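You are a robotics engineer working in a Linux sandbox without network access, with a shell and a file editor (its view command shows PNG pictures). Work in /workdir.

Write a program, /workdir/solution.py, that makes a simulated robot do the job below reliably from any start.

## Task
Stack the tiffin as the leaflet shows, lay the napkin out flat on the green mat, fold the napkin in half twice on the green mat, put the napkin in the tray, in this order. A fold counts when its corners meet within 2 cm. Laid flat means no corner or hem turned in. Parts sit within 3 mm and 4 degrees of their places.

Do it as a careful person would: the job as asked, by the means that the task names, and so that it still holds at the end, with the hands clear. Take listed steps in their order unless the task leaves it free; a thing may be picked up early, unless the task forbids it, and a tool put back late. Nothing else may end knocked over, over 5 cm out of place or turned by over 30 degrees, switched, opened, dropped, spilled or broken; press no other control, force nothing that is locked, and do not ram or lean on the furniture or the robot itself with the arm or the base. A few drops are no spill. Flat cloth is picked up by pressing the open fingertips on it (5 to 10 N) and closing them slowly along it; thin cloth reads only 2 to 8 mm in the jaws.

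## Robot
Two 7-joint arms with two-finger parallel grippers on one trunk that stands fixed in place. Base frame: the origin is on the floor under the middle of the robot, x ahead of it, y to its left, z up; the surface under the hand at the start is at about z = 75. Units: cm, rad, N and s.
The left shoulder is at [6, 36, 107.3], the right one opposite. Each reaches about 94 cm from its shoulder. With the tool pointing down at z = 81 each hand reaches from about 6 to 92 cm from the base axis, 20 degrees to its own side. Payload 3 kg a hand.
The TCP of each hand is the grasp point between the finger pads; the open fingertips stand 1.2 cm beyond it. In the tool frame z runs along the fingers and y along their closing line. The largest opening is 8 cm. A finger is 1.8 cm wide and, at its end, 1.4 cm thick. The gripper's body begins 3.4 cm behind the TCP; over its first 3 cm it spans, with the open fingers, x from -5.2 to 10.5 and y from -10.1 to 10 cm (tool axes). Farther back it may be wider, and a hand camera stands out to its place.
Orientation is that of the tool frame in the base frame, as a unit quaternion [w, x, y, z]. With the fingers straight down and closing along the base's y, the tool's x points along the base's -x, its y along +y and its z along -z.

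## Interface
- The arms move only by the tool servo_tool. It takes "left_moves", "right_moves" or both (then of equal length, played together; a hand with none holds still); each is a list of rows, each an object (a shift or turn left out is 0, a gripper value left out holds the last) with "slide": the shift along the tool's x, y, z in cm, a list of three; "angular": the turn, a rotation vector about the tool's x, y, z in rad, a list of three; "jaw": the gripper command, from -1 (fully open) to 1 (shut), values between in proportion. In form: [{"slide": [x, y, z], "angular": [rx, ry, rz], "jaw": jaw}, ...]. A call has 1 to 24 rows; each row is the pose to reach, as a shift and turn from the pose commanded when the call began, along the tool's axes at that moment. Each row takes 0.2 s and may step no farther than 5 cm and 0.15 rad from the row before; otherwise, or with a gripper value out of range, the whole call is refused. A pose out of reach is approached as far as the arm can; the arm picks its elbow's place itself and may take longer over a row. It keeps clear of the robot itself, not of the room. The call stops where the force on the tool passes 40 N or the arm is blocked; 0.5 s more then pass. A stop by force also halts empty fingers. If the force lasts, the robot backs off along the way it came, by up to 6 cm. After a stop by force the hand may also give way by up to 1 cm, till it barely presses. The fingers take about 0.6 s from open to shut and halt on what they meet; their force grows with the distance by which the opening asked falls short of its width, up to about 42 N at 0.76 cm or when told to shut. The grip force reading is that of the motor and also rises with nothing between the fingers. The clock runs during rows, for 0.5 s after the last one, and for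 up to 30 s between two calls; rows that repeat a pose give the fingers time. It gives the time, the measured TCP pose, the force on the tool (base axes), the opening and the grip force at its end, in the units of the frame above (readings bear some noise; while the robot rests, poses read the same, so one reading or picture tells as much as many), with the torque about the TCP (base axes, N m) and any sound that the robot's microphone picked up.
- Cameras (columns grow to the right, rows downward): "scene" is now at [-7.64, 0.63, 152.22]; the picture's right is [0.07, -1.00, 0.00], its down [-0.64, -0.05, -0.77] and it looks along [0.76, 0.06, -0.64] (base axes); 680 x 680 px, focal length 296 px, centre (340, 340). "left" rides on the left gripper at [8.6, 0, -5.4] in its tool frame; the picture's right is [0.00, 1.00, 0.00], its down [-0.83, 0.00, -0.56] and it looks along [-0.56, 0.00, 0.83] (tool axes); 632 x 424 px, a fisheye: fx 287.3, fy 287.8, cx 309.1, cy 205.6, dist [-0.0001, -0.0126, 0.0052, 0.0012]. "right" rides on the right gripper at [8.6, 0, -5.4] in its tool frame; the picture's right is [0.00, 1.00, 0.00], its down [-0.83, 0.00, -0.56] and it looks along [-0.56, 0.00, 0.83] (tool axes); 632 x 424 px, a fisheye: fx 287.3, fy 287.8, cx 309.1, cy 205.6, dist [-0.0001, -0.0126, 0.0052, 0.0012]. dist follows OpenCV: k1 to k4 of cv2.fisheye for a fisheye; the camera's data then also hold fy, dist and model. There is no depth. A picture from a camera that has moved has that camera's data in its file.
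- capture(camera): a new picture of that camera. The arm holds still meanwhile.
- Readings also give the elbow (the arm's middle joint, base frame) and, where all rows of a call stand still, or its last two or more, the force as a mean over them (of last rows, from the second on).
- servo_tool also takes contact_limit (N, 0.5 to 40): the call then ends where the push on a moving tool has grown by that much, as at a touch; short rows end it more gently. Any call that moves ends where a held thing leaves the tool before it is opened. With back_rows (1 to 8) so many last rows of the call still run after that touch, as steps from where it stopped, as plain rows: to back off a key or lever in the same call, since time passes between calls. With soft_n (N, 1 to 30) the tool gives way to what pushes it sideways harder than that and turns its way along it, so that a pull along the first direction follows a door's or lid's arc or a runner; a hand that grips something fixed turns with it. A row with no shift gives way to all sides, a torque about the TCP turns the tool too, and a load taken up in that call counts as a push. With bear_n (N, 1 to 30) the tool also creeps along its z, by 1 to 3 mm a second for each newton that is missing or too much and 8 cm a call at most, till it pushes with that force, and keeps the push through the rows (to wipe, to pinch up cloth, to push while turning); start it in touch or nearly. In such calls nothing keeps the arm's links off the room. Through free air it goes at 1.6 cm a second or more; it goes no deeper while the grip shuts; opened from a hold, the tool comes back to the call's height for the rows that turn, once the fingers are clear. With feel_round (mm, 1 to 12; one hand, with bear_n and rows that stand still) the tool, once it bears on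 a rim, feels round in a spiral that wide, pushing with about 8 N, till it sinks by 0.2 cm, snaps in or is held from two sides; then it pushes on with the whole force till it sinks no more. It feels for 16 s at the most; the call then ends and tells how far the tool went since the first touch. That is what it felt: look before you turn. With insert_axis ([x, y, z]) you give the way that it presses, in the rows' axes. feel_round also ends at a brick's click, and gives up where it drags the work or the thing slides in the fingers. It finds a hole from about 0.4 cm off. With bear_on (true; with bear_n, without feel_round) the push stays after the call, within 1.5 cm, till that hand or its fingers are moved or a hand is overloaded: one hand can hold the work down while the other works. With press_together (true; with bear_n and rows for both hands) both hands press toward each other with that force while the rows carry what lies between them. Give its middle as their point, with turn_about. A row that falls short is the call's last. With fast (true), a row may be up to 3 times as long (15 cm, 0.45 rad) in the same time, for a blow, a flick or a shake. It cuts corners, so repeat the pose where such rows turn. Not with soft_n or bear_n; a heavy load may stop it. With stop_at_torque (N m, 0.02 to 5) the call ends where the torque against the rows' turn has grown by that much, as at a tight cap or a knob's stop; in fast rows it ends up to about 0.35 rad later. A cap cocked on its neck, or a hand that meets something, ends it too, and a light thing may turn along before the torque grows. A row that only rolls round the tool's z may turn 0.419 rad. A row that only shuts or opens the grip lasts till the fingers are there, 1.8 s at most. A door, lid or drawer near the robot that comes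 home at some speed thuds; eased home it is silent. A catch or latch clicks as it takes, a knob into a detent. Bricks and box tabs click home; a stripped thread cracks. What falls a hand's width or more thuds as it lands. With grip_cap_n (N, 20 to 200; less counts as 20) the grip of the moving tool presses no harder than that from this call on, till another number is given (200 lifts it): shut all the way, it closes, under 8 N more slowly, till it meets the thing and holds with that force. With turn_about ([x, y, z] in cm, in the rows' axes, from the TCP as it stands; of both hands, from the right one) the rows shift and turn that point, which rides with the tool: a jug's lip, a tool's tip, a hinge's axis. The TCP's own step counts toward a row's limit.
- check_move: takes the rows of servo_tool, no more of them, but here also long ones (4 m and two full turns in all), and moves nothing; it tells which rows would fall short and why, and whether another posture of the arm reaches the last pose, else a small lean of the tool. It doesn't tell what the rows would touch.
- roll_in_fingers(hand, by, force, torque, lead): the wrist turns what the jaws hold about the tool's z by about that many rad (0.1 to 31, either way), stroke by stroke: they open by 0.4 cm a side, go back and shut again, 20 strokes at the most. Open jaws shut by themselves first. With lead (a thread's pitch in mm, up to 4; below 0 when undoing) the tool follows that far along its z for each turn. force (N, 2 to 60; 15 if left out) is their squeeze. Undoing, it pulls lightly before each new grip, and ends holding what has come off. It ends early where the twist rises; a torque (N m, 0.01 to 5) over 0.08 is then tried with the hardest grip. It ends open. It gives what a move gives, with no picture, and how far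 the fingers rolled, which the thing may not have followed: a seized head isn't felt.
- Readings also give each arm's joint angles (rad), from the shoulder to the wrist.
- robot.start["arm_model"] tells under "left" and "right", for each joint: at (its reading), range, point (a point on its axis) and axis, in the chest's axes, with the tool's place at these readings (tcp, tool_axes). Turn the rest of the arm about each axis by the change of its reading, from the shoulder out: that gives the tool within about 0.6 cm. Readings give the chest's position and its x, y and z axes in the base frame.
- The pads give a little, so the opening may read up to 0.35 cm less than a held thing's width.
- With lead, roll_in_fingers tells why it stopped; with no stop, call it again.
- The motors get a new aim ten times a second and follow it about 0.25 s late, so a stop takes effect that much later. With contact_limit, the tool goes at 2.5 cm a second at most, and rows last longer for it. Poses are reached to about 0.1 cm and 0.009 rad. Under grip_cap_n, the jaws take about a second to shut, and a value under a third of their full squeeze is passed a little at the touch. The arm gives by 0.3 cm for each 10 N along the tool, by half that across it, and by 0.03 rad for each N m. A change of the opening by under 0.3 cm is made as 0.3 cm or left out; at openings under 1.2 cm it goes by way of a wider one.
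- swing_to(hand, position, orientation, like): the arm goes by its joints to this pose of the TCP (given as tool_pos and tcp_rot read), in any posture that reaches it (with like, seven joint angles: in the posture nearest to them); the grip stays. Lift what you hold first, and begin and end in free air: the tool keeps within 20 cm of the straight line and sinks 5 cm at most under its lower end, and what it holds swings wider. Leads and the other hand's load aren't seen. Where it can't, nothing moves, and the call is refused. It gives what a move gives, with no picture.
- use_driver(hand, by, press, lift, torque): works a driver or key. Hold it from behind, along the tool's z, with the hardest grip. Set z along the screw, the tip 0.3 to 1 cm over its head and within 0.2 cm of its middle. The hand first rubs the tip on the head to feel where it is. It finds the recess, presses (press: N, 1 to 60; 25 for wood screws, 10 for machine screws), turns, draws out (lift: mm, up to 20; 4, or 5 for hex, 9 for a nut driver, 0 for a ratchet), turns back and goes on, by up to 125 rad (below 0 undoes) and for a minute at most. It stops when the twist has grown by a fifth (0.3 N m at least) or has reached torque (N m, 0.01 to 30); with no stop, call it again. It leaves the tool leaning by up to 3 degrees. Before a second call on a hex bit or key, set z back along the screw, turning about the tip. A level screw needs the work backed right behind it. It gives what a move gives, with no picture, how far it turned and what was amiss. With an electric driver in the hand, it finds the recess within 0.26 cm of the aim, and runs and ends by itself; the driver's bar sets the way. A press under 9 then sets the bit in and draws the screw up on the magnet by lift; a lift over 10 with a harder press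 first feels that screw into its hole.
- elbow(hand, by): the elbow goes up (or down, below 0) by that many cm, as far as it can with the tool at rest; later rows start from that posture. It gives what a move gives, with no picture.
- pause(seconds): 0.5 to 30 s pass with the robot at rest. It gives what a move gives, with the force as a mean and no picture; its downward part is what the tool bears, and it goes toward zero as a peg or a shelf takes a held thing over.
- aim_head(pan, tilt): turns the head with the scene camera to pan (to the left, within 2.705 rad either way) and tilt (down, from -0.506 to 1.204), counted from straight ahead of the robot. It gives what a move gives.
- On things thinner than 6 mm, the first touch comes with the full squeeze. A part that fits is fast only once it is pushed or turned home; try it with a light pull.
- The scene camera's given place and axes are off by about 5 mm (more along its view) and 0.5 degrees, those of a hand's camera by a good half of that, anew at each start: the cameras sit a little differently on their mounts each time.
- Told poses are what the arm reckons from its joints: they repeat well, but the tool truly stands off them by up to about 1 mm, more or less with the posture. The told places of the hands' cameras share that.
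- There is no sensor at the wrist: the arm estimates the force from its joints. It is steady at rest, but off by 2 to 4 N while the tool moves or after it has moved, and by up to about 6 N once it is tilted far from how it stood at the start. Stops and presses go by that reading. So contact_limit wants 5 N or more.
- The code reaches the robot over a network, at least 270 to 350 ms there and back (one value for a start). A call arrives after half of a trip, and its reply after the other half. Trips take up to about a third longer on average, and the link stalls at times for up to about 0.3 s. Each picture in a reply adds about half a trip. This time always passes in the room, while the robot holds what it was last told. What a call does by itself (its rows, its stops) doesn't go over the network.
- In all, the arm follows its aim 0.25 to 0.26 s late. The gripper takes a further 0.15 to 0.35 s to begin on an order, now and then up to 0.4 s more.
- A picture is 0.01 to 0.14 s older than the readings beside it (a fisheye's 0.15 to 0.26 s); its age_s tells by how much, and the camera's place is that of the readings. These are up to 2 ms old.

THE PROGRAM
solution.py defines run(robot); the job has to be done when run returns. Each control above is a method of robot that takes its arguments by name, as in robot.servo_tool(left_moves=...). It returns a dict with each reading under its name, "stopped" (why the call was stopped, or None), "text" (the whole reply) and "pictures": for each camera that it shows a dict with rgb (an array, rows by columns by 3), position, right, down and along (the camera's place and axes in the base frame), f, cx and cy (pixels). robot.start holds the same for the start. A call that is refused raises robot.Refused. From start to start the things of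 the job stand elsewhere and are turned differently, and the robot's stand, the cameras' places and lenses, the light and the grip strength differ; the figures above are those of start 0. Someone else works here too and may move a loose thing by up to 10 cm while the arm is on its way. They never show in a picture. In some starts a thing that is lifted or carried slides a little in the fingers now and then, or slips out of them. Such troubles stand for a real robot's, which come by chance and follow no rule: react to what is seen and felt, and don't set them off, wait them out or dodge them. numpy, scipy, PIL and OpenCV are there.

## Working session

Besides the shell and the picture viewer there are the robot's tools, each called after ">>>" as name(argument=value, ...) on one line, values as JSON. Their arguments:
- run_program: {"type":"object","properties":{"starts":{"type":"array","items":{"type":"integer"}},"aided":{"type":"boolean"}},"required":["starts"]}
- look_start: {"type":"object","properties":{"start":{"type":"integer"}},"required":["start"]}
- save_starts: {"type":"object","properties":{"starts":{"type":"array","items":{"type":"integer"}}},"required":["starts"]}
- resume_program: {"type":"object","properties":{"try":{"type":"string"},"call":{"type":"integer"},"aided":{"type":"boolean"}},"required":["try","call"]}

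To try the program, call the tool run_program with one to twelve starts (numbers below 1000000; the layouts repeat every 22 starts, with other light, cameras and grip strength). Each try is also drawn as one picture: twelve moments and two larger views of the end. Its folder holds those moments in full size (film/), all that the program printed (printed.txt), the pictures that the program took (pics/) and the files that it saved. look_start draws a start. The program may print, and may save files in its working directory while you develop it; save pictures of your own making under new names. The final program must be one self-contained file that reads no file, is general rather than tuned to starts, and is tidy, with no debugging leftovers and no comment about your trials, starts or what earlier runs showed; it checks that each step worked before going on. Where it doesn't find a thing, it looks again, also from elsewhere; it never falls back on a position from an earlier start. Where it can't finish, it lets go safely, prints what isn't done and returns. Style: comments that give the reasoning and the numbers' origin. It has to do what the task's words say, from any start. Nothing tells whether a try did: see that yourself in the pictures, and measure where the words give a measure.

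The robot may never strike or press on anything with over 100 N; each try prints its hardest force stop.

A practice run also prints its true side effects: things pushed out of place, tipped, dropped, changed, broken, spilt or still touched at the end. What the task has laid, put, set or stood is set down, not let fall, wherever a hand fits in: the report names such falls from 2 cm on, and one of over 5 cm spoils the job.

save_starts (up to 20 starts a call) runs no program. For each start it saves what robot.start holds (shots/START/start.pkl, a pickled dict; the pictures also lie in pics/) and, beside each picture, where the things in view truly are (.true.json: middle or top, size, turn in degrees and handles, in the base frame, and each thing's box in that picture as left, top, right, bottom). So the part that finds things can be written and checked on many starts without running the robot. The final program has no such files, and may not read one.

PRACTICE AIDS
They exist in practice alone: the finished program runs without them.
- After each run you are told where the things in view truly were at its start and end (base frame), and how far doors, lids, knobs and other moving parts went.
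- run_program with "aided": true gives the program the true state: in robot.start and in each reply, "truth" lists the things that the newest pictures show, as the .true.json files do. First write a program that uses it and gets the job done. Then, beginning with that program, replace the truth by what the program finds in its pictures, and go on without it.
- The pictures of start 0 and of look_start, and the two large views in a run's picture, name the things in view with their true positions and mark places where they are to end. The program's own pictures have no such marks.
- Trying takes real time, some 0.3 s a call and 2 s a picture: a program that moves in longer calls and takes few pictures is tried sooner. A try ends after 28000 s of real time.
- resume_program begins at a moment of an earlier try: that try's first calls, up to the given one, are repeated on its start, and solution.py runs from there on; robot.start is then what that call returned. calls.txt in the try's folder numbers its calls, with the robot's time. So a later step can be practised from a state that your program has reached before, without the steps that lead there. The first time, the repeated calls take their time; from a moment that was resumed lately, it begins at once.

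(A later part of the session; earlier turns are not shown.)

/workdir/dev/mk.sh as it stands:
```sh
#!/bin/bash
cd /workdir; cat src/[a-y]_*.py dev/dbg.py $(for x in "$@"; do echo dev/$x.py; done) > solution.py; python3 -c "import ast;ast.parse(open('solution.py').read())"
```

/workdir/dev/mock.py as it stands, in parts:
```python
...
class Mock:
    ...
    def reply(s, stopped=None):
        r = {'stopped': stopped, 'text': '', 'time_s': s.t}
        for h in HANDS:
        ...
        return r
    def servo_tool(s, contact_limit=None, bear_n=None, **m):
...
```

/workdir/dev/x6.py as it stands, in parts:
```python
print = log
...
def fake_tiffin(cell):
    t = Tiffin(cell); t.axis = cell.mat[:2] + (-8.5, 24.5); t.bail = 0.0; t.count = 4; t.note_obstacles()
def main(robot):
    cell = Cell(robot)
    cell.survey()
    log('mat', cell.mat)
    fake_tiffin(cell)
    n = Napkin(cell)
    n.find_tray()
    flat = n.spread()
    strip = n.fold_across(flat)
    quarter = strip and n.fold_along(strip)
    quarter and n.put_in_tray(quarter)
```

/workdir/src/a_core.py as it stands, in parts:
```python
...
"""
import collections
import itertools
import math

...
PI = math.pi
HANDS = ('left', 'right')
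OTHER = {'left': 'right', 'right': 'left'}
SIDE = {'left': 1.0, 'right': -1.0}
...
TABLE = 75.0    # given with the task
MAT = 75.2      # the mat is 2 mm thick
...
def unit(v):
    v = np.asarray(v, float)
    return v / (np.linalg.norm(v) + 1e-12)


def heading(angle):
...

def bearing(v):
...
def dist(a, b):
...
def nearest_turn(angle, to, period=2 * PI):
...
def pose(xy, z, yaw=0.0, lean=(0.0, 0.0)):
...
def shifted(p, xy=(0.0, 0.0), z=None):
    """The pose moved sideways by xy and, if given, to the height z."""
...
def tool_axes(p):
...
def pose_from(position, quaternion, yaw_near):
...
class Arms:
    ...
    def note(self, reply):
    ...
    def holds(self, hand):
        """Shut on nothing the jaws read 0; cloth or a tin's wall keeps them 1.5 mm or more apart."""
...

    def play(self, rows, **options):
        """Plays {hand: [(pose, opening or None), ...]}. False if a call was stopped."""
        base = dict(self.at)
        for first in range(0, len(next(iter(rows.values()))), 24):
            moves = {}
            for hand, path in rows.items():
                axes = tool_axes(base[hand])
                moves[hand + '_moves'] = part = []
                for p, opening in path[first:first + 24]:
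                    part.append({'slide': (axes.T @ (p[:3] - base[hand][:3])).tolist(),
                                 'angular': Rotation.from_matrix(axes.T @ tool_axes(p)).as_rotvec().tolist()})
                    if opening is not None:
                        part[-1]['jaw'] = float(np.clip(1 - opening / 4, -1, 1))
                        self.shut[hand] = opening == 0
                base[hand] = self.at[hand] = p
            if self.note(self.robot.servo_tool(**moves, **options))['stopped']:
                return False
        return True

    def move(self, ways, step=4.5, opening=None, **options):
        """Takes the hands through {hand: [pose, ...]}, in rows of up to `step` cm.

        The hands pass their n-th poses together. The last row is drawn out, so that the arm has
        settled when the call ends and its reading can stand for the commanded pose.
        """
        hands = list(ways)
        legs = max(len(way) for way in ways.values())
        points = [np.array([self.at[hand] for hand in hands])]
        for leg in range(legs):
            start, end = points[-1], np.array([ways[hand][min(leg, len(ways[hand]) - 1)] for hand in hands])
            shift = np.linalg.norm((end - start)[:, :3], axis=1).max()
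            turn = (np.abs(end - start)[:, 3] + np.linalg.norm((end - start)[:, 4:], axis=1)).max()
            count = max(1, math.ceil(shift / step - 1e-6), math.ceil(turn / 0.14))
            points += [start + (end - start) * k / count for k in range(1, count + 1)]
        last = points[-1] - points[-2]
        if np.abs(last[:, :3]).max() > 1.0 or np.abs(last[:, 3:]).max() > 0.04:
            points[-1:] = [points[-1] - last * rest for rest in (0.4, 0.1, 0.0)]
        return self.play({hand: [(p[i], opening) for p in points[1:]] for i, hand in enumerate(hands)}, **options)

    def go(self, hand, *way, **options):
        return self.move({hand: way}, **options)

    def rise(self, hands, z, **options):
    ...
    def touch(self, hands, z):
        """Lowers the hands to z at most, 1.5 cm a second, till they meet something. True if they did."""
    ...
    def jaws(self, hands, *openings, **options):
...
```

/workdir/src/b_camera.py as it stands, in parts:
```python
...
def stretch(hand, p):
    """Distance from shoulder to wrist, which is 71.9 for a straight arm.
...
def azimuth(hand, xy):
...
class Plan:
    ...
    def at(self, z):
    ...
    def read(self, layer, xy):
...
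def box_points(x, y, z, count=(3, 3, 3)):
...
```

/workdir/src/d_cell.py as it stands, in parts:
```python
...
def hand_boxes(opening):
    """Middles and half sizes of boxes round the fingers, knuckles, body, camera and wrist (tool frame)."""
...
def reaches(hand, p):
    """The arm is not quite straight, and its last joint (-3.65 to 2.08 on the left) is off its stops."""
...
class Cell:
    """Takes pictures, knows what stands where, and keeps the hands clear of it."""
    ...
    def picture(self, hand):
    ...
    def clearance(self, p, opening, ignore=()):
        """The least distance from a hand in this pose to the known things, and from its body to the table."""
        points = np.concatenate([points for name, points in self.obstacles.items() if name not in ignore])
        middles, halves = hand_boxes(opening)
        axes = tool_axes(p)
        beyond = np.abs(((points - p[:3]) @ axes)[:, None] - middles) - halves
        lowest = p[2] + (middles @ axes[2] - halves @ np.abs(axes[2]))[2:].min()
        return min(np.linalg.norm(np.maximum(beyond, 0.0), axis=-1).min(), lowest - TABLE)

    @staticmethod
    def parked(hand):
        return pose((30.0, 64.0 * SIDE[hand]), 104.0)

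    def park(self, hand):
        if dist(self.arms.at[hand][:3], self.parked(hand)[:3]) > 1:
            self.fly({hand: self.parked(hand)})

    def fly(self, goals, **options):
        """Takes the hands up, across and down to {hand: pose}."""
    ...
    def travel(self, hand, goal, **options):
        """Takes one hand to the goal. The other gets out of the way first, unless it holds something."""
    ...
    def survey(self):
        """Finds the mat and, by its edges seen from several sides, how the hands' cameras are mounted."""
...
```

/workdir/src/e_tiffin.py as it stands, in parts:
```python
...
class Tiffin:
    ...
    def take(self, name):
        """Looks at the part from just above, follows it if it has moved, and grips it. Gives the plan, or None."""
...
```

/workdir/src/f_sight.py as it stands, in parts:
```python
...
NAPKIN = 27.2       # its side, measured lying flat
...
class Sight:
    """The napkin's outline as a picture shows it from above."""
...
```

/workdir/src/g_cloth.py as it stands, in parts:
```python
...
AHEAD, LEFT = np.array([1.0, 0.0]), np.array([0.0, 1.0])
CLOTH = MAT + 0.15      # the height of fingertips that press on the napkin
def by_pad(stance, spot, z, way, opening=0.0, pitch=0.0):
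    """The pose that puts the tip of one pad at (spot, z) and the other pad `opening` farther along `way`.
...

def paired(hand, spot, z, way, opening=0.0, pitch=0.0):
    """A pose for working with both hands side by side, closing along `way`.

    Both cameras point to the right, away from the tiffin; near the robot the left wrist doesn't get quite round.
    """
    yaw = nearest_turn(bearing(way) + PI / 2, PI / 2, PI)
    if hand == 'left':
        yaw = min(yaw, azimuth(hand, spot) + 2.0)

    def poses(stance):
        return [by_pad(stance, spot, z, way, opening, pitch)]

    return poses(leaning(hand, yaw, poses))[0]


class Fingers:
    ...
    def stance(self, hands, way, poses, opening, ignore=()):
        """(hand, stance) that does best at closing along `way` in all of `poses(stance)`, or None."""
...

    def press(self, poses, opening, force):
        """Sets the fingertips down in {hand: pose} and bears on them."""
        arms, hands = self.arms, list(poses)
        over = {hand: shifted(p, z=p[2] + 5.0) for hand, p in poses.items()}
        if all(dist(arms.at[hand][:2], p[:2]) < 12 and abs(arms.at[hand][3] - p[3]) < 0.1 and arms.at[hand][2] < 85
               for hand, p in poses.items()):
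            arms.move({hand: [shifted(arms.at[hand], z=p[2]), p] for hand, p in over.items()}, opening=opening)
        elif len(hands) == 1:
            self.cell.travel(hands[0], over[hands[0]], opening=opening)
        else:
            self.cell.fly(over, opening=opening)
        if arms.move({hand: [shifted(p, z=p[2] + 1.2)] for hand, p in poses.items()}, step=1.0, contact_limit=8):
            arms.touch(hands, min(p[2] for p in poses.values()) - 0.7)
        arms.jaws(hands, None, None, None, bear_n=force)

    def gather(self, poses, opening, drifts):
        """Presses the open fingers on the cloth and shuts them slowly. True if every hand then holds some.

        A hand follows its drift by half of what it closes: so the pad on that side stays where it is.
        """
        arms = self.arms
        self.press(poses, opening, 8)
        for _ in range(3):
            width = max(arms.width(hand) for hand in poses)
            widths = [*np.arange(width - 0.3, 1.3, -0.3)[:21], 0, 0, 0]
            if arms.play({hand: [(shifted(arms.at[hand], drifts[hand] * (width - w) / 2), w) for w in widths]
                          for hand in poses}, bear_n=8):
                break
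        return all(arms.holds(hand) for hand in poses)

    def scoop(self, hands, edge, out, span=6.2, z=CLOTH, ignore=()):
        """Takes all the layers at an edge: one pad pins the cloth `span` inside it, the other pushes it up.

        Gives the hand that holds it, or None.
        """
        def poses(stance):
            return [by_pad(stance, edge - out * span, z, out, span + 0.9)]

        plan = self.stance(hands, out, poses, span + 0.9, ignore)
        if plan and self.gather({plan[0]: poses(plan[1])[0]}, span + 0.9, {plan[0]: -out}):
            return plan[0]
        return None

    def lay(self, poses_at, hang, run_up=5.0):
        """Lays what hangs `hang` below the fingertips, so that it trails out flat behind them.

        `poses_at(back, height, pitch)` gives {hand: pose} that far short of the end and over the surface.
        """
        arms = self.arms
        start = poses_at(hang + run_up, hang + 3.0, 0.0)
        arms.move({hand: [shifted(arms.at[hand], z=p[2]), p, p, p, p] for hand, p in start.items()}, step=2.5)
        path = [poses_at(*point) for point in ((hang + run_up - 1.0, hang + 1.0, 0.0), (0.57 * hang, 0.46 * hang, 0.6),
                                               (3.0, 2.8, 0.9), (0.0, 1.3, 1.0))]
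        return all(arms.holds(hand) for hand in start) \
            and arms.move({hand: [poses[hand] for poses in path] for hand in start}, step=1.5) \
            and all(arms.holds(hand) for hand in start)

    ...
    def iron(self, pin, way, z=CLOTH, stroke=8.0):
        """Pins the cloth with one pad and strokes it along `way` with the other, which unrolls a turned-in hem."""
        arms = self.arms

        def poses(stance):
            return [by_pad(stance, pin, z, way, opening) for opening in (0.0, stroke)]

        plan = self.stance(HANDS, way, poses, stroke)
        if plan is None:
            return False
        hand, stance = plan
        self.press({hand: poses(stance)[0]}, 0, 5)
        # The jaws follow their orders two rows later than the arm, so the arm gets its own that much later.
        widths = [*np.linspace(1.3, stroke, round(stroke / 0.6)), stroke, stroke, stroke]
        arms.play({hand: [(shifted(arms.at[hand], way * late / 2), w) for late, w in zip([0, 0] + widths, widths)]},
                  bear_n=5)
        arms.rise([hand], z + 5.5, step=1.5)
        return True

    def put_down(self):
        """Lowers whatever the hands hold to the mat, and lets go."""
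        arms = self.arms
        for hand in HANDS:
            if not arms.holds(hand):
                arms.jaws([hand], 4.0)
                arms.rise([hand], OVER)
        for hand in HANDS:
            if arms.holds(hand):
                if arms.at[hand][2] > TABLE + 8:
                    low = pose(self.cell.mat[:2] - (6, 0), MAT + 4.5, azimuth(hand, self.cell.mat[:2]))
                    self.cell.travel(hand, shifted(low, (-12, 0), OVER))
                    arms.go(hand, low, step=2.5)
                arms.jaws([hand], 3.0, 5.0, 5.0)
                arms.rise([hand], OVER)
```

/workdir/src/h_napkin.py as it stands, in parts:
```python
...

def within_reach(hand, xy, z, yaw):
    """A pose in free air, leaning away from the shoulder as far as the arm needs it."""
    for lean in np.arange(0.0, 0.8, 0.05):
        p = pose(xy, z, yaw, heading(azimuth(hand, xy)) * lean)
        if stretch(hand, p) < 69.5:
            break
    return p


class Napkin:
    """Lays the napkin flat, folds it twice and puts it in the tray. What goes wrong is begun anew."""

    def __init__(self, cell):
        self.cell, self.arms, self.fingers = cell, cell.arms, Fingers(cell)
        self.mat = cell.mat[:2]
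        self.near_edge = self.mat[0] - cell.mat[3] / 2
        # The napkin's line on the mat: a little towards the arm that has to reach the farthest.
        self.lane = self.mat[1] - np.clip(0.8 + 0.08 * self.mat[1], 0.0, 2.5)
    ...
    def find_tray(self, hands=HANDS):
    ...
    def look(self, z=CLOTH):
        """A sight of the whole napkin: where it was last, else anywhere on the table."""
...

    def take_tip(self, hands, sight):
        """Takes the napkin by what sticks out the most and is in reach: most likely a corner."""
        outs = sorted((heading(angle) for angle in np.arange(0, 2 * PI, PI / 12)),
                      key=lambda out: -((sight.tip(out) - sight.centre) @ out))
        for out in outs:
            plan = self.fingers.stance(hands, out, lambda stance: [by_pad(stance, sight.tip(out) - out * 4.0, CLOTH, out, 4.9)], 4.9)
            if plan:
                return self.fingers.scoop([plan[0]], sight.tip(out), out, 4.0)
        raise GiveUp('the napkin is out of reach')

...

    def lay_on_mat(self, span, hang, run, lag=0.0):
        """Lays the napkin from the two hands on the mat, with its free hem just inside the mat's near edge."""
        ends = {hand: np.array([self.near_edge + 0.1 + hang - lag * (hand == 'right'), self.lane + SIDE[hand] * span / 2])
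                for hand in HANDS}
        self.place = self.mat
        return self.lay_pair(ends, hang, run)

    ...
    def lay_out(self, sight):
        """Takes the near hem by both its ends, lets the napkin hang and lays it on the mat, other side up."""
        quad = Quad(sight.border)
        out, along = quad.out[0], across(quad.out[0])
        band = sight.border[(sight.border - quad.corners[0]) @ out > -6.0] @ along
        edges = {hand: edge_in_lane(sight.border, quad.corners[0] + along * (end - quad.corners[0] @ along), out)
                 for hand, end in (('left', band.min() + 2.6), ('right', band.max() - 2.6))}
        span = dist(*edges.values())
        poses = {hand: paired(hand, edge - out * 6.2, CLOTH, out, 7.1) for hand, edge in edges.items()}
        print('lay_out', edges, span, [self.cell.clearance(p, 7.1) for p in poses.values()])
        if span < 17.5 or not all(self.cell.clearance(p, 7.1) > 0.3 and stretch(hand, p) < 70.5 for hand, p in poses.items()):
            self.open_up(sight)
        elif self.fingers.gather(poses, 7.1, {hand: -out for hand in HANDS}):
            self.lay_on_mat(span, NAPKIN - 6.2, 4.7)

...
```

View /workdir/v/a.png

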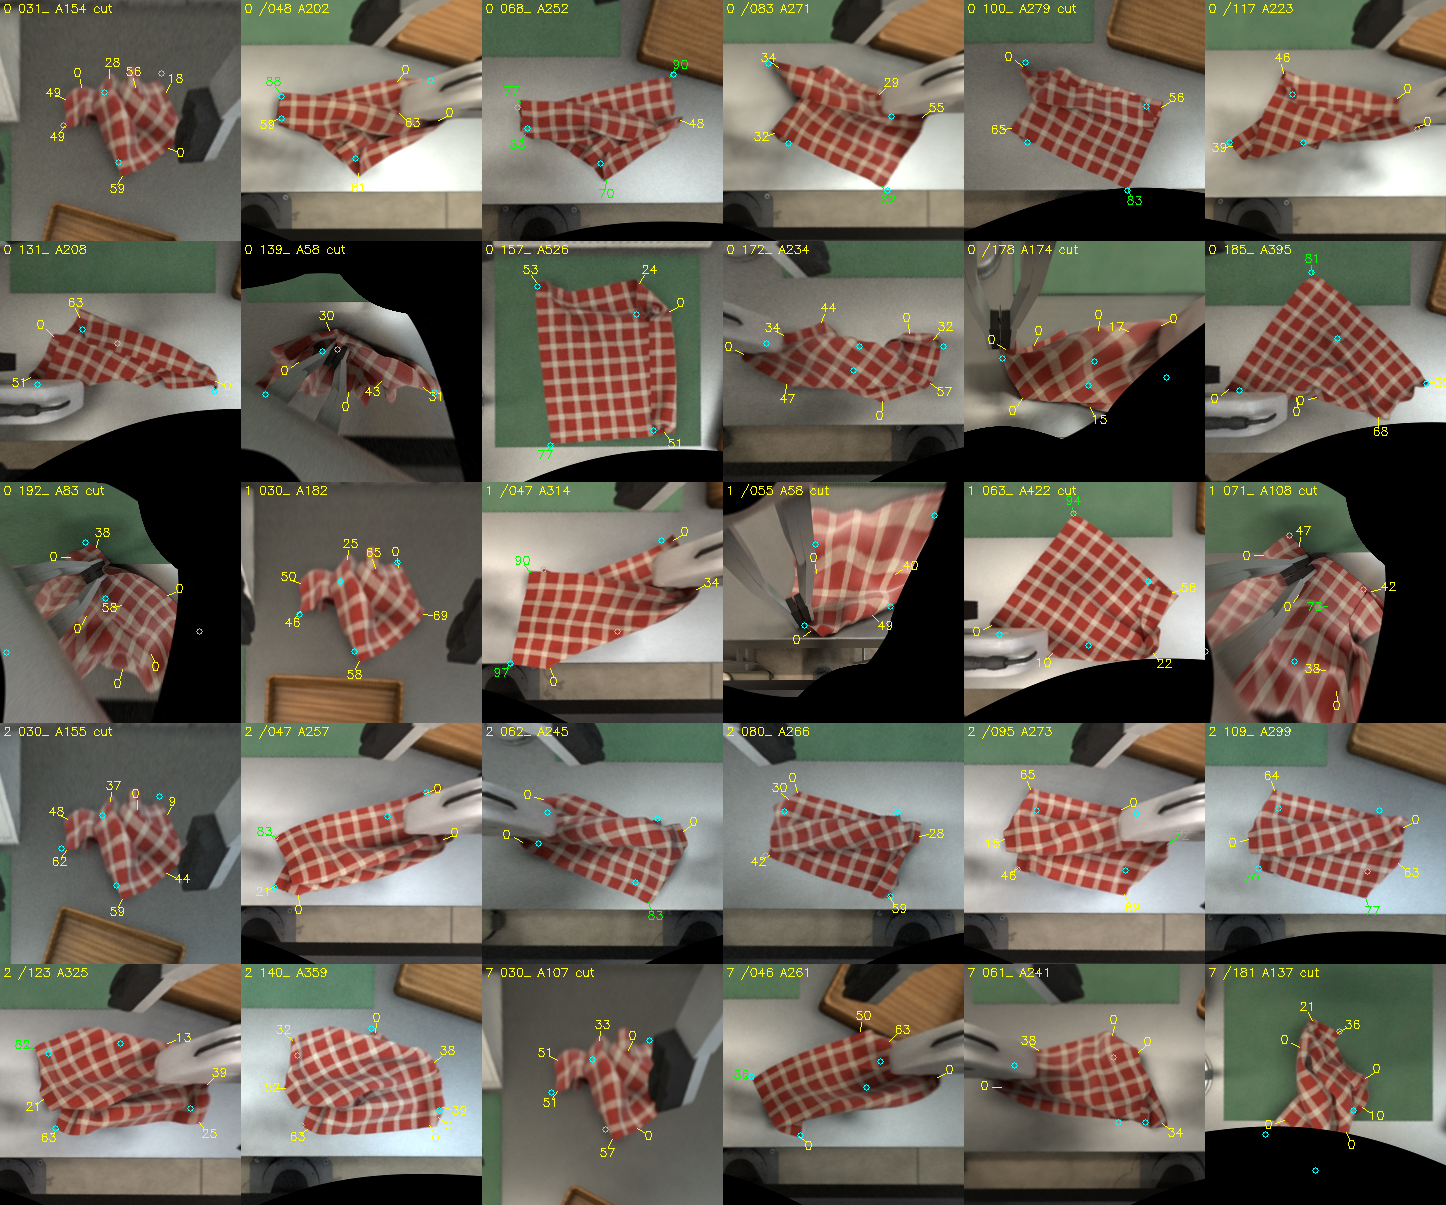

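```bash
cd /workdir && python3 - <<'E'
s=open('src/a_core.py').read()
old=s[s.index("    def play(self, rows, **options):"):s.index("    def go(self, hand")]
new='''    def play(self, rows, **options):
        """Plays {hand: [(pose, opening or None), ...]}. False if a call was stopped."""
        lead_in = self.between([self.at[hand] for hand in rows], [path[0][0] for path in rows.values()], 4.6)[:-1]
        rows = {hand: [(poses[i], None) for poses in lead_in] + list(rows[hand]) for i, hand in enumerate(rows)}
        base = dict(self.at)
        for first in range(0, len(next(iter(rows.values()))), 24):
            moves = {}
            for hand, path in rows.items():
                axes = tool_axes(base[hand])
                moves[hand + '_moves'] = part = []
                for p, opening in path[first:first + 24]:
                    part.append({'slide': (axes.T @ (p[:3] - base[hand][:3])).tolist(),
                                 'angular': Rotation.from_matrix(axes.T @ tool_axes(p)).as_rotvec().tolist()})
                    if opening is not None:
                        part[-1]['jaw'] = float(np.clip(1 - opening / 4, -1, 1))
                        self.shut[hand] = opening == 0
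                base[hand] = self.at[hand] = p
            if self.note(self.robot.servo_tool(**moves, **options))['stopped']:
                return False
        return True

    @staticmethod
    def between(start, end, step):
        """The hands' poses on the way from start to end, in steps that a row can take."""
        start, change = np.array(start), np.array(end) - start
        shift = np.linalg.norm(change[:, :3], axis=1).max()
        turn = (np.abs(change[:, 3]) + np.linalg.norm(change[:, 4:], axis=1)).max()
        count = max(1, math.ceil(shift / step - 1e-6), math.ceil(turn / 0.14 - 1e-6))
        return [start + change * k / count for k in range(1, count + 1)]

    def move(self, ways, step=4.5, opening=None, **options):
        """Takes the hands through {hand: [pose, ...]}, in rows of up to `step` cm. True if they got there.

        The hands pass their n-th poses together. The last row is drawn out, so that the arm has
        settled when the call ends and its reading can stand for the commanded pose.
        """
        points = [np.array([self.at[hand] for hand in ways])]
        for leg in range(max(len(way) for way in ways.values())):
            points += self.between(points[-1], [way[min(leg, len(way) - 1)] for way in ways.values()], step)
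        last = points[-1] - points[-2]
        if np.abs(last[:, :3]).max() > 1.0 or np.abs(last[:, 3:]).max() > 0.04:
            points[-1:] = [points[-1] - last * rest for rest in (0.4, 0.1, 0.0)]
        return self.play({hand: [(p[i], opening) for p in points[1:]] for i, hand in enumerate(ways)}, **options) \\
            and all(dist(self.at[hand][:3], way[-1][:3]) < 2.0 for hand, way in ways.items())

'''
s=s.replace(old,new)
open('src/a_core.py','w').write(s)

s=open('src/d_cell.py').read()
s=s.replace('''    @staticmethod
    def parked(hand):''','''    @contextlib.contextmanager
    def resting(self, hand):
        """Meanwhile this hand is an obstacle for the other, with the 3 cm that the robot keeps between its arms."""
        middles, halves = hand_boxes(0.0)
        points = np.concatenate([middle + (half + 3.0) * box_points(*[(-1, 1)] * 3, (5, 5, 5))
                                 for middle, half in zip(middles, halves)])
        self.obstacles[hand] = self.arms.at[hand][:3] + points @ tool_axes(self.arms.at[hand]).T
        try:
            yield
        finally:
            del self.obstacles[hand]

    @staticmethod
    def parked(hand):''')
open('src/d_cell.py','w').write(s)
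s=open('src/a_core.py').read()
s=s.replace("import collections\n","import collections\nimport contextlib\n")
open('src/a_core.py','w').write(s)

s=open('src/g_cloth.py').read()
old=s[s.index("    def press(self, poses"):s.index("    def scoop(self")]
new='''    def press(self, poses, opening, force):
        """Sets the fingertips down in {hand: pose} and bears on them. False if they don't get there."""
        arms, hands = self.arms, list(poses)
        over = {hand: shifted(p, z=p[2] + 5.0) for hand, p in poses.items()}
        if all(dist(arms.at[hand][:2], p[:2]) < 12 and abs(arms.at[hand][3] - p[3]) < 0.1 and arms.at[hand][2] < 85
               for hand, p in poses.items()):
            there = arms.move({hand: [shifted(arms.at[hand], z=p[2]), p] for hand, p in over.items()}, opening=opening)
        elif len(hands) == 1:
            there = self.cell.travel(hands[0], over[hands[0]], opening=opening)
        else:
            there = self.cell.fly(over, opening=opening)
        if not there:
            return False
        if arms.move({hand: [shifted(p, z=p[2] + 1.2)] for hand, p in poses.items()}, step=1.0, contact_limit=8):
            arms.touch(hands, min(p[2] for p in poses.values()) - 0.7)
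        return all(arms.at[hand][2] < p[2] + 3.0 for hand, p in poses.items()) \\
            and arms.jaws(hands, None, None, None, bear_n=force)

    def gather(self, poses, opening, drifts):
        """Presses the open fingers on the cloth and shuts them slowly. True if every hand then holds some.

        A hand follows its drift by half of what it closes: so the pad on that side stays where it is.
        """
        arms = self.arms
        if not self.press(poses, opening, 8):
            return False
        for _ in range(3):
            width = max(arms.width(hand) for hand in poses)
            widths = [*np.arange(width - 0.3, 1.3, -0.3)[:21], 0, 0, 0]
            if arms.play({hand: [(shifted(arms.at[hand], drifts[hand] * (width - w) / 2), w) for w in widths]
                          for hand in poses}, bear_n=8):
                break
        return all(arms.holds(hand) and arms.width(hand) < 2.0 for hand in poses)

'''
s=s.replace(old,new)
s=s.replace('''    def lay(self, poses_at, hang, run_up=5.0):''','''    def tighten(self, height):
        """Lifts what both hands hold and draws it taut, which undoes the creases between them. Gives their span."""
        arms = self.arms
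        arms.move({hand: [within_reach(hand, p[:2], MAT + height, p[3])] for hand, p in arms.at.items()}, step=2.5)
        left, right = arms.at['left'], arms.at['right'][:2]
        arms.go('left', pose(right + unit(left[:2] - right) * 39.0, left[2], left[3], left[4:]), step=0.35, contact_limit=5)
        print('tight', dist(arms.at['left'][:2], right), arms.reply['left_wrist_force'], arms.reply['right_wrist_force'])
        return dist(arms.at['left'][:2], right) - 0.7

    def let_go(self, hand):
        self.arms.jaws([hand], 2.5, 4.5, 4.5)
        self.arms.rise([hand], TABLE + 12, step=2.5)

    def lay(self, poses_at, hang, run_up=5.0):''')
s=s.replace('''        self.press({hand: poses(stance)[0]}, 0, 5)
''','''        if not self.press({hand: poses(stance)[0]}, 0, 5):
            return False
''')
s=s.replace('''def paired(hand''','''def within_reach(hand, xy, z, yaw):
    """A pose in free air, leaning away from the shoulder as far as the arm needs it."""
    for lean in np.arange(0.0, 0.8, 0.05):
        p = pose(xy, z, yaw, heading(azimuth(hand, xy)) * lean)
        if stretch(hand, p) < 69.5:
            break
    return p


def paired(hand''')
old=s[s.index("    def put_down(self):"):]
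new='''    def put_down(self):
        """Lowers whatever the hands hold to the table, and lets go."""
        arms = self.arms
        for hand in HANDS:
            if not arms.holds(hand):
                if arms.at[hand][2] < TABLE + 8:
                    self.let_go(hand)
                self.cell.park(hand)
        for hand in HANDS:
            if arms.holds(hand):
                if arms.at[hand][2] > TABLE + 8 and not arms.holds(OTHER[hand]):
                    low = pose(self.cell.mat[:2] - (12, 0), MAT + 3.0, azimuth(hand, self.cell.mat[:2]))
                    self.cell.fly({hand: within_reach(hand, low[:2] + (12, 0), TABLE + 30, low[3])})
                    arms.go(hand, low, step=2.5)
                self.let_go(hand)
                self.cell.park(hand)
'''
s=s.replace(old,new)
open('src/g_cloth.py','w').write(s)

s=open('src/h_napkin.py').read()
s=s.replace(s[s.index("def within_reach"):s.index("class Napkin:")],"")
old=s[s.index("    def take_tip(self"):s.index("    def lay_on_mat(self")]
new='''    def take_tip(self, hands, sight, away_from):
        """Takes the likeliest corner in reach, by its looks and its distance from a point. Gives (hand, tip)."""
        for tip in sorted(sight.tips(), key=lambda tip: -tip.likeness - 0.04 * dist(tip.place, away_from)):
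            plan = self.fingers.stance(hands, tip.out, lambda stance: [
                by_pad(stance, tip.place - tip.out * 3.8, CLOTH, tip.out, 4.7)], 4.7)
            print('tip', tip, dist(tip.place, away_from), plan)
            if plan:
                return self.fingers.scoop([plan[0]], tip.place, tip.out, 3.8), tip
        return None, None

    def trail(self, hand, lean):
        """Hangs the napkin from the hand and trails it out across the mat's near edge. Its free tip is a corner."""
        arms, way = self.arms, heading(-0.6 * SIDE[hand])
        end, yaw = np.array([self.near_edge - 12.0, self.mat[1] + 17.0 * SIDE[hand]]), 0.97 * SIDE[hand]
        self.place = end + way * 18.0
        here, start = arms.at[hand], within_reach(hand, end + way * 36.0, TABLE + 38.0, yaw)
        return arms.go(hand, within_reach(hand, here[:2], TABLE + 20.0, here[3]),
                       within_reach(hand, here[:2] + 0.2 * (start[:2] - here[:2]), start[2], here[3]),
                       start, start, start, step=3.5) \\
            and arms.go(hand, within_reach(hand, end + way * 32.0, TABLE + 27.0, yaw), pose(end + way * 16.0, TABLE + 12.0, yaw),
                        pose(end, TABLE + 2.5 + 5.0 * lean, yaw, way * lean), step=2.5) \\
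            and arms.holds(hand)

    def look_beside(self):
        """A sight of what the right hand holds, taken by the left."""
        return Sight(self.cell.look('left', self.place, 30, -0.7 * azimuth('left', self.place), 7), self.place)

    def open_up(self, sight):
        """Opens a crumpled napkin: by a corner it hangs as a cone, by two opposite ones as a triangle."""
        arms, fingers = self.arms, self.fingers
        hand, tip = self.take_tip(HANDS, sight, sight.centre)
        if hand and (hand == 'left' or tip.likeness < 0.75) and self.trail(hand, 0.0):
            held = arms.at[hand][:2]
            fingers.let_go(hand)
            hand, tip = self.take_tip(['right'], self.look(), held)
        if hand != 'right' or not self.trail('right', 0.5):
            return
        cone = self.look_beside()
        with self.cell.resting('right'):
            if not cone.found or self.take_tip(['left'], cone, arms.at['right'][:2])[0] is None:
                return
        span = fingers.tighten(22.0)
        self.cell.picture('left')
        x, y = self.near_edge - 15.0, self.mat[1] - 3.0
        self.place = np.array([x + 11.0, y])

        def poses_at(back, height, pitch):
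            return {hand: pose((x + back, y + SIDE[hand] * span / 2), MAT + 1.5 + height, 0.0,
                               LEFT * -SIDE[hand] * 0.2 * (span < 28)) for hand in HANDS}

        # Opposite corners are 38.5 apart, neighbours 27.2, less what the fingers hold.
        if fingers.lay(poses_at, 17.0 if span > 28 else 23.0, 3.0):
            fingers.let_go('left')
            self.part_layers(self.look_beside())

    def part_layers(self, triangle):
        """Pinches up the top layer at the triangle's apex, a neighbour of the corner in the right hand, and lays it out."""
        arms, fingers = self.arms, self.fingers
        tips = triangle.tips() if triangle.found and triangle.area < 0.65 * NAPKIN ** 2 else []
        if not tips:
            return
        apex = max(tips, key=lambda tip: tip.likeness + 0.1 * tip.place[0])
        hem, leg = (heading(bearing(apex.out) + turn) for turn in (PI / 4, -PI / 4))
        p = by_pad(pose((0, 0), 0, nearest_turn(bearing(hem), 0)), apex.place - hem * 2.0 - leg * 6.3, CLOTH, leg, 4.5)
        print('apex', apex, p)
        arms.go('right', pose(arms.at['right'][:2], arms.at['right'][2], PI / 4))
        with self.cell.resting('right'):
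            if not (reaches('left', p) and self.cell.clearance(p, 4.5) > 0.3 and fingers.gather({'left': p}, 4.5, {'left': np.zeros(2)})):
                return
        span = fingers.tighten(27.0)
        self.cell.picture('left')
        if 20.0 < span < 28.0:
            self.lay_on_mat(span, 23.2, 2.0, -2.0)

'''
s=s.replace(old,new)
s=s.replace("if span < 17.5 or","if span < 19.5 or")
open('src/h_napkin.py','w').write(s)
E
cat dev/mock.py | head -70
```

```text
"""dry run of the napkin code: ideal arms, painted pictures"""
exec(open('/workdir/dev/off.py').read())
class Mock:
    def __init__(s, y0):
        s.y0 = y0; s.P = {h: np.array([58., 30 * SIDE[h], 105]) for h in HANDS}; s.R = {h: np.diag([-1., 1, -1]) for h in HANDS}; s.w = {h: 8. for h in HANDS}
        s.t = 0; s.start = s.reply(); s.poly = np.array([(83,-24),(87.7,-24),(89,-30),(91.6,-40.3),(82,-44.5),(75,-34),(83,-29)]) + (0, y0 - 2.5); s.cell = None; s.worst = {}
    def reply(s, stopped=None):
        r = {'stopped': stopped, 'text': '', 'time_s': s.t}
        for h in HANDS:
            q = Rotation.from_matrix(s.R[h]).as_quat(); r[h + '_tool_pos'] = s.P[h].copy(); r[h + '_tcp_rot'] = [q[3], *q[:3]]; r[h + '_gripper_width'] = s.w[h]
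        return r
    def servo_tool(s, contact_limit=None, bear_n=None, **m):
        stop = None; paths = {}
        for h in HANDS:
            rows = m.get(h + '_moves')
            if not rows: continue
            assert 1 <= len(rows) <= 24
            P0, R0 = s.P[h], s.R[h]; s.t += 0.2 * len(rows) / len(m) + 0.8 / len(m)
            for r in rows:
                P = P0 + R0 @ r['slide']; R = R0 @ Rotation.from_rotvec(r['angular']).as_matrix()
                assert dist(P, s.P[h]) <= 5 and np.linalg.norm(Rotation.from_matrix(s.R[h].T @ R).as_rotvec()) <= 0.15, (h, P, s.P[h])
                s.P[h], s.R[h] = P, R
                if 'jaw' in r: s.w[h] = max(4 * (1 - r['jaw']), 0.2)
                q = Rotation.from_matrix(R).as_quat(); p = pose_from(P, [q[3], *q[:3]], s.cell.arms.at[h][3])
                if s.cell.obstacles:
                    for k, v, bad in (('stretch', stretch(h, p), lambda v: v > 71), ('clear', -s.cell.clearance(p, s.w[h]), lambda v: v > -0.3), ('wrist', SIDE[h] * (p[3] - azimuth(h, p)), lambda v: v > 2.1)):
                        key = (s.stage, h, k)
                        if bad(v) and v > s.worst.get(key, (-99,))[0]: s.worst[key] = (round(v, 2), p.round(2))
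                if contact_limit and P[2] < 76.5: stop = 'touch'; break
        return s.reply(stop)
    def capture(s, camera):
        c, n = math.cos(CAMERA_TILT), math.sin(CAMERA_TILT); C = s.R[camera] @ np.array([[0, 1, 0], [-c, 0, -n], [-n, 0, c]]).T
        d = dict(position=s.P[camera] + s.R[camera] @ CAMERA, right=C[:, 0], down=C[:, 1], along=C[:, 2], f=287.3, fy=287.8, cx=309.1, cy=205.6, dist=np.zeros(4), rgb=np.full((424, 632, 3), 150, np.uint8))
        p = Picture(d, s.cell.arms.at[camera], 8, np.zeros(6))
        def paint(poly, z, col):
            pts = np.concatenate([np.linspace(a, b, 30) for a, b in zip(poly, np.roll(poly, -1, 0))]); cv2.fillPoly(d['rgb'], [(p.project(lifted(pts, z)) * 16).astype(np.int32)], col, shift=4)
        paint(turned(lifted(rect(-10.5, 10.5, -10.5, 10.5), 0), -0.3)[:, :2] + (57, s.y0 - 33), TRAY_RIM, (160, 120, 80)); paint(s.poly, 75.4, (170, 60, 55))
        return {'pictures': {camera: d}}
rect = lambda a, b, c, d: np.array([(a, c), (b, c), (b, d), (a, d)], float)
for y0 in (2.5, -7.5, 12.5, 22.5):
    m = Mock(y0); cell = m.cell = Cell(m); cell.mat = np.array([66.55, y0, 0, 32.4, 34.8]); m.stage = 'start'
    leaflet = box_points((0, 0), (-23, 23), (0, 27), count=(1, 24, 14)); leaflet[:, 0] = 16.6 + 0.6 * leaflet[:, 2]; cell.obstacles['leaflet'] = leaflet + (66.55, y0, 75)
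    t = Tiffin(cell); t.axis = cell.mat[:2] + (-8.5, 24.5); t.bail = 0.0; t.count = 4; t.note_obstacles()
    n = Napkin(cell); L = n.lane
    shapes = iter([np.array([(37, 12), (42, 6), (38, -20), (36, -20), (32, 6)]), np.array([(34, y0 + 15), (52, y0 - 1), (34, y0 - 17)]), rect(50, 71, L - 13, L + 13), rect(51, 77, L - 13.6, L + 13.6), rect(64.5, 78, L - 13.6, L + 13.6),
                   rect(64.5, 78, L - 13.6, L) if L > 0 else rect(64.5, 78, L, L + 13.6), rect(50, 64, y0 - 40, y0 - 26)])
    def hook(o, name, nxt):
        f = getattr(o, name)
        def g(*a, **k):
            if not nxt: m.stage = name
            r = f(*a, **k)
            if nxt: m.poly = next(shapes)
            if name == 'iron' and m.stage == 'smooth': m.poly = rect(51, 78.2, L - 13.6, L + 13.6)
            return r
        setattr(o, name, g)
    hook(n, 'trail', 1); hook(n.fingers, 'lay', 1)
    for k in ('open_up', 'lay_out', 'smooth', 'fold_across', 'fold_along', 'put_in_tray'): hook(n, k, 0)
    fi = n.fingers.iron
    def iron(*a, **k):
        r = fi(*a, **k)
        if not r: _print('   no iron', a[:2])
        if m.stage == 'smooth': m.poly = rect(51, 78.2, L - 13.6, L + 13.6)
        return r
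    n.fingers.iron = iron
    import builtins; _print = builtins.print; print = (lambda *a: None) if y0 != 2.5 or len(sys.argv) < 2 else _print
    n.find_tray(); flat = n.spread(); strip = n.fold_across(flat); m.poly = next(shapes); q = n.fold_along(strip); ok = q and n.put_in_tray(q)
    _print(y0, 'done', ok, 't', round(m.t))
    for k, v in m.worst.items(): _print('   ', k, v)
```

```bash
cd /workdir && python3 - <<'E'
s=open('src/g_cloth.py').read()
s=s.replace("""        arms.move({hand: [within_reach(hand, p[:2], MAT + height, p[3])] for hand, p in arms.at.items()}, step=2.5)
        left, right = arms.at['left'], arms.at['right'][:2]
        arms.go('left', pose(right + unit(left[:2] - right) * 39.0, left[2], left[3], left[4:]), step=0.35, contact_limit=5)
""","""        arms.rise(HANDS, MAT + height, step=2.5)
        left, right = arms.at['left'], arms.at['right'][:2]
        arms.go('left', within_reach('left', right + unit(left[:2] - right) * 39.0, left[2], left[3]), step=0.35, contact_limit=5)
""")
open('src/g_cloth.py','w').write(s)
s=open('src/h_napkin.py').read()
s=s.replace("if fingers.lay(poses_at, 17.0 if span > 28 else 23.0, 3.0):","if span > 22.0 and fingers.lay(poses_at, 17.0 if span > 28 else 23.0, 3.0):")
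s=s.replace("span = fingers.tighten(27.0)","span = fingers.tighten(22.0)")
open('src/h_napkin.py','w').write(s)
s=open('dev/mock.py').read()
s=s.replace("r[h + '_gripper_width'] = s.w[h]","r[h + '_gripper_width'] = s.w[h]; r[h + '_wrist_force'] = 0")
s=s.replace("                if contact_limit and P[2] < 76.5: stop = 'touch'; break","""                if contact_limit and P[2] < 76.5: stop = 'touch'; break
                if contact_limit and P[2] > 90 and dist(s.P['left'], s.P['right']) > (34 if s.stage == 'open_up' else 24): stop = 'touch'; break
                paths.setdefault(h, []).append((p, s.w[h]))
        n = max([len(v) for v in paths.values()] + [0])
        for i in range(n):
            pp = {h: paths[h][min(i, len(paths[h]) - 1)] if h in paths else (pose_from(s.P[h], s.reply()[h + '_tcp_rot'], 0), 0) for h in HANDS}
            if dist(pp['left'][0][:3], pp['right'][0][:3]) < 40:
                mi, ha = hand_boxes(pp['left'][1]); pts = np.concatenate([a + b * box_points(*[(-1, 1)] * 3, (5, 5, 5)) for a, b in zip(mi, ha)]); pts = pp['left'][0][:3] + pts @ tool_axes(pp['left'][0]).T
                mi, ha = hand_boxes(pp['right'][1]); g = np.linalg.norm(np.maximum(np.abs(((pts - pp['right'][0][:3]) @ tool_axes(pp['right'][0]))[:, None] - mi) - ha, 0), axis=-1).min()
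                key = (s.stage, 'hands')
                if g < 3.5 and -g > s.worst.get(key, (-99,))[0]: s.worst[key] = (round(-g, 2), pp['left'][0].round(2), pp['right'][0].round(2))""")
s=s.replace("shapes = iter([np.array([(37, 12), (42, 6), (38, -20), (36, -20), (32, 6)]), np.array([(34, y0 + 15), (52, y0 - 1), (34, y0 - 17)]),","shapes = iter([np.array([(56, 2), (62, -7), (39, -18), (37, -16)]) + (0, y0), np.array([(60, -1), (58, -9), (39, -18), (37, -16), (52, 0)]) + (0, y0), np.array([(35, y0 + 15), (53, y0 - 3), (35, y0 - 21)]),")
s=s.replace("('open_up', 'lay_out',","('open_up', 'part_layers', 'lay_out',")
s=s.replace("-s.cell.clearance(p, s.w[h])","-s.cell.clearance(p, s.w[h], HANDS)")
open('dev/mock.py','w').write(s)
E
python3 dev/mock.py v 2>&1 | cut -c1-250
```

```text
tip Tip(place=array([ 82.92, -24.13]), out=array([-0.73,  0.68]), likeness=np.float64(0.02927674022452614)) 10.043053101156435 ('right', array([0.  , 0.  , 0.  , 0.82, 0.1 , 0.11]))
tip Tip(place=array([61.94, -4.48]), out=array([ 0.96, -0.28]), likeness=np.float64(-0.013873526957764145)) 25.624553633173587 ('right', array([0.  , 0.  , 0.  , 1.28, 0.  , 0.  ]))
tip Tip(place=array([59.84,  1.53]), out=array([0.81, 0.59]), likeness=np.float64(0.012564094215877402)) 26.808927854818545 ('left', array([ 0.  ,  0.  ,  0.  , -0.95,  0.  , -0.  ]))
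tight 34.13332549253982 0 0
apex Tip(place=array([52.97, -0.57]), out=array([ 1., -0.]), likeness=np.float64(-0.06863172309231214)) [48.7   0.89 76.55  0.78  0.    0.  ]
tight 24.21284954087855 0 0
quad 548.234375 [ 50.01  14.6   50.01 -11.53  71.01 -11.53  71.01  14.6 ] [26.12 21.   26.12 21.  ] [0.12 0.12 0.12 0.12] 0.12499999999988631
lay_out {'left': array([50.02, 11.93]), 'right': array([49.89, -8.99])} 20.92537335385036 [np.float64(3.5264993678506755), np.float64(2.1500000000000146)]
quad 711.7109375 [ 50.92  15.12  50.92 -12.12  77.05 -12.12  77.05  15.12] [27.25 26.12 27.25 26.12] [0.12 0.12 0.18 0.12] 0.12499999999987388
iron 2 2
iron 3 2
quad 744.3515625 [ 50.98  15.14  50.98 -12.24  78.36 -12.24  78.36  15.14] [27.38 27.38 27.38 27.38] [0.18 0.18 0.28 0.18] 0.12499999999987566
strip [ 64.42  15.    64.42 -12.    77.92 -12.    77.92  15.  ] [27.  13.5 27.  13.5] [0.18 0.12 0.12 0.12] 0.12499999999987566
fold_along ('left', array([0., 0., 0., 0., 0., 0.]))
quarter [ 64.5    1.45  64.5  -12.05  77.75 -12.05  77.75   1.45] [13.5  13.25 13.5  13.25] [0.18 0.18 0.18 0.18] 0.12499999999988631
laid [ 50.   -23.77  50.   -37.27  63.62 -37.27  63.62 -23.77] [13.5  13.62 13.5  13.62] [0.12 0.12 0.12 0.18] 0.12499999999987566
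2.5 done True t 445
    ('open_up', 'hands') (np.float64(-1.54), array([46.74, -0.59, 98.04, -0.22, -0.19,  0.04]), array([ 35.35, -17.22,  78.  ,   0.  ,   0.  ,   0.  ]))
    ('part_layers', 'hands') (np.float64(-0.72), array([46.74, -0.59, 98.04, -0.22, -0.19,  0.04]), array([ 35.35, -17.22,  78.  ,   0.26,   0.  ,   0.  ]))
   no iron (array([67.77, -1.  ]), array([0., 1.]))
-7.5 done True t 406
    ('open_up', 'hands') (np.float64(-1.66), array([ 46.73, -10.6 ,  98.04,  -0.26,  -0.19,   0.05]), array([ 35.35, -27.22,  78.  ,   0.  ,   0.  ,   0.  ]))
    ('part_layers', 'hands') (np.float64(-0.69), array([ 46.73, -10.6 ,  98.04,  -0.26,  -0.19,   0.05]), array([ 35.35, -27.22,  78.  ,   0.26,   0.  ,   0.  ]))
12.5 done True t 463
    ('open_up', 'hands') (np.float64(-1.32), array([46.74,  9.43, 98.04, -0.17, -0.19,  0.03]), array([35.35, -7.22, 78.  ,  0.  ,  0.  ,  0.  ]))
    ('part_layers', 'hands') (np.float64(-0.75), array([46.74,  9.43, 98.04, -0.17, -0.19,  0.03]), array([35.35, -7.22, 78.  ,  0.13,  0.  ,  0.  ]))
22.5 done True t 447
    ('open_up', 'hands') (np.float64(-1.14), array([46.74, 19.45, 98.04, -0.12, -0.19,  0.02]), array([35.35,  2.78, 78.  ,  0.  ,  0.  ,  0.  ]))
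    ('part_layers', 'hands') (np.float64(-0.77), array([46.74, 19.45, 98.04, -0.12, -0.19,  0.02]), array([35.35,  2.78, 78.  ,  0.13,  0.  ,  0.  ]))
    ('part_layers', 'right', 'clear') (np.float64(-0.14), array([79.36,  7.79, 76.9 ,  1.57,  0.35,  0.28]))
```

```bash
cd /workdir && python3 - <<'E'
s=open('src/h_napkin.py').read()
s=s.replace("""        return Sight(self.cell.look('left', self.place, 30, -0.7 * azimuth('left', self.place), 7), self.place)""","""        return Sight(self.cell.look('left', self.place + (2, 5), 30, -0.5 * azimuth('left', self.place), 7), self.place)""")
open('src/h_napkin.py','w').write(s)
s=open('dev/x6.py').read()
s=s.replace("('open_up', 'lay_out',","('open_up', 'part_layers', 'lay_out',")
open('dev/x6.py','w').write(s)
open('dev/x7.py','w').write('''def main(robot):
    cell = Cell(robot)
    cell.survey()
    fake_tiffin(cell)
    n = Napkin(cell)
    n.find_tray()
    n.open_up(n.look())
    n.fingers.put_down()
    n.look()
''')
E
python3 dev/mock.py 2>&1 | cut -c1-250; dev/mk.sh x6 x7
```

```text
2.5 done True t 445
   no iron (array([67.77, -1.  ]), array([0., 1.]))
-7.5 done True t 406
12.5 done True t 463
22.5 done True t 446
    ('part_layers', 'right', 'clear') (np.float64(-0.14), array([79.36,  7.79, 76.9 ,  1.57,  0.35,  0.28]))
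```

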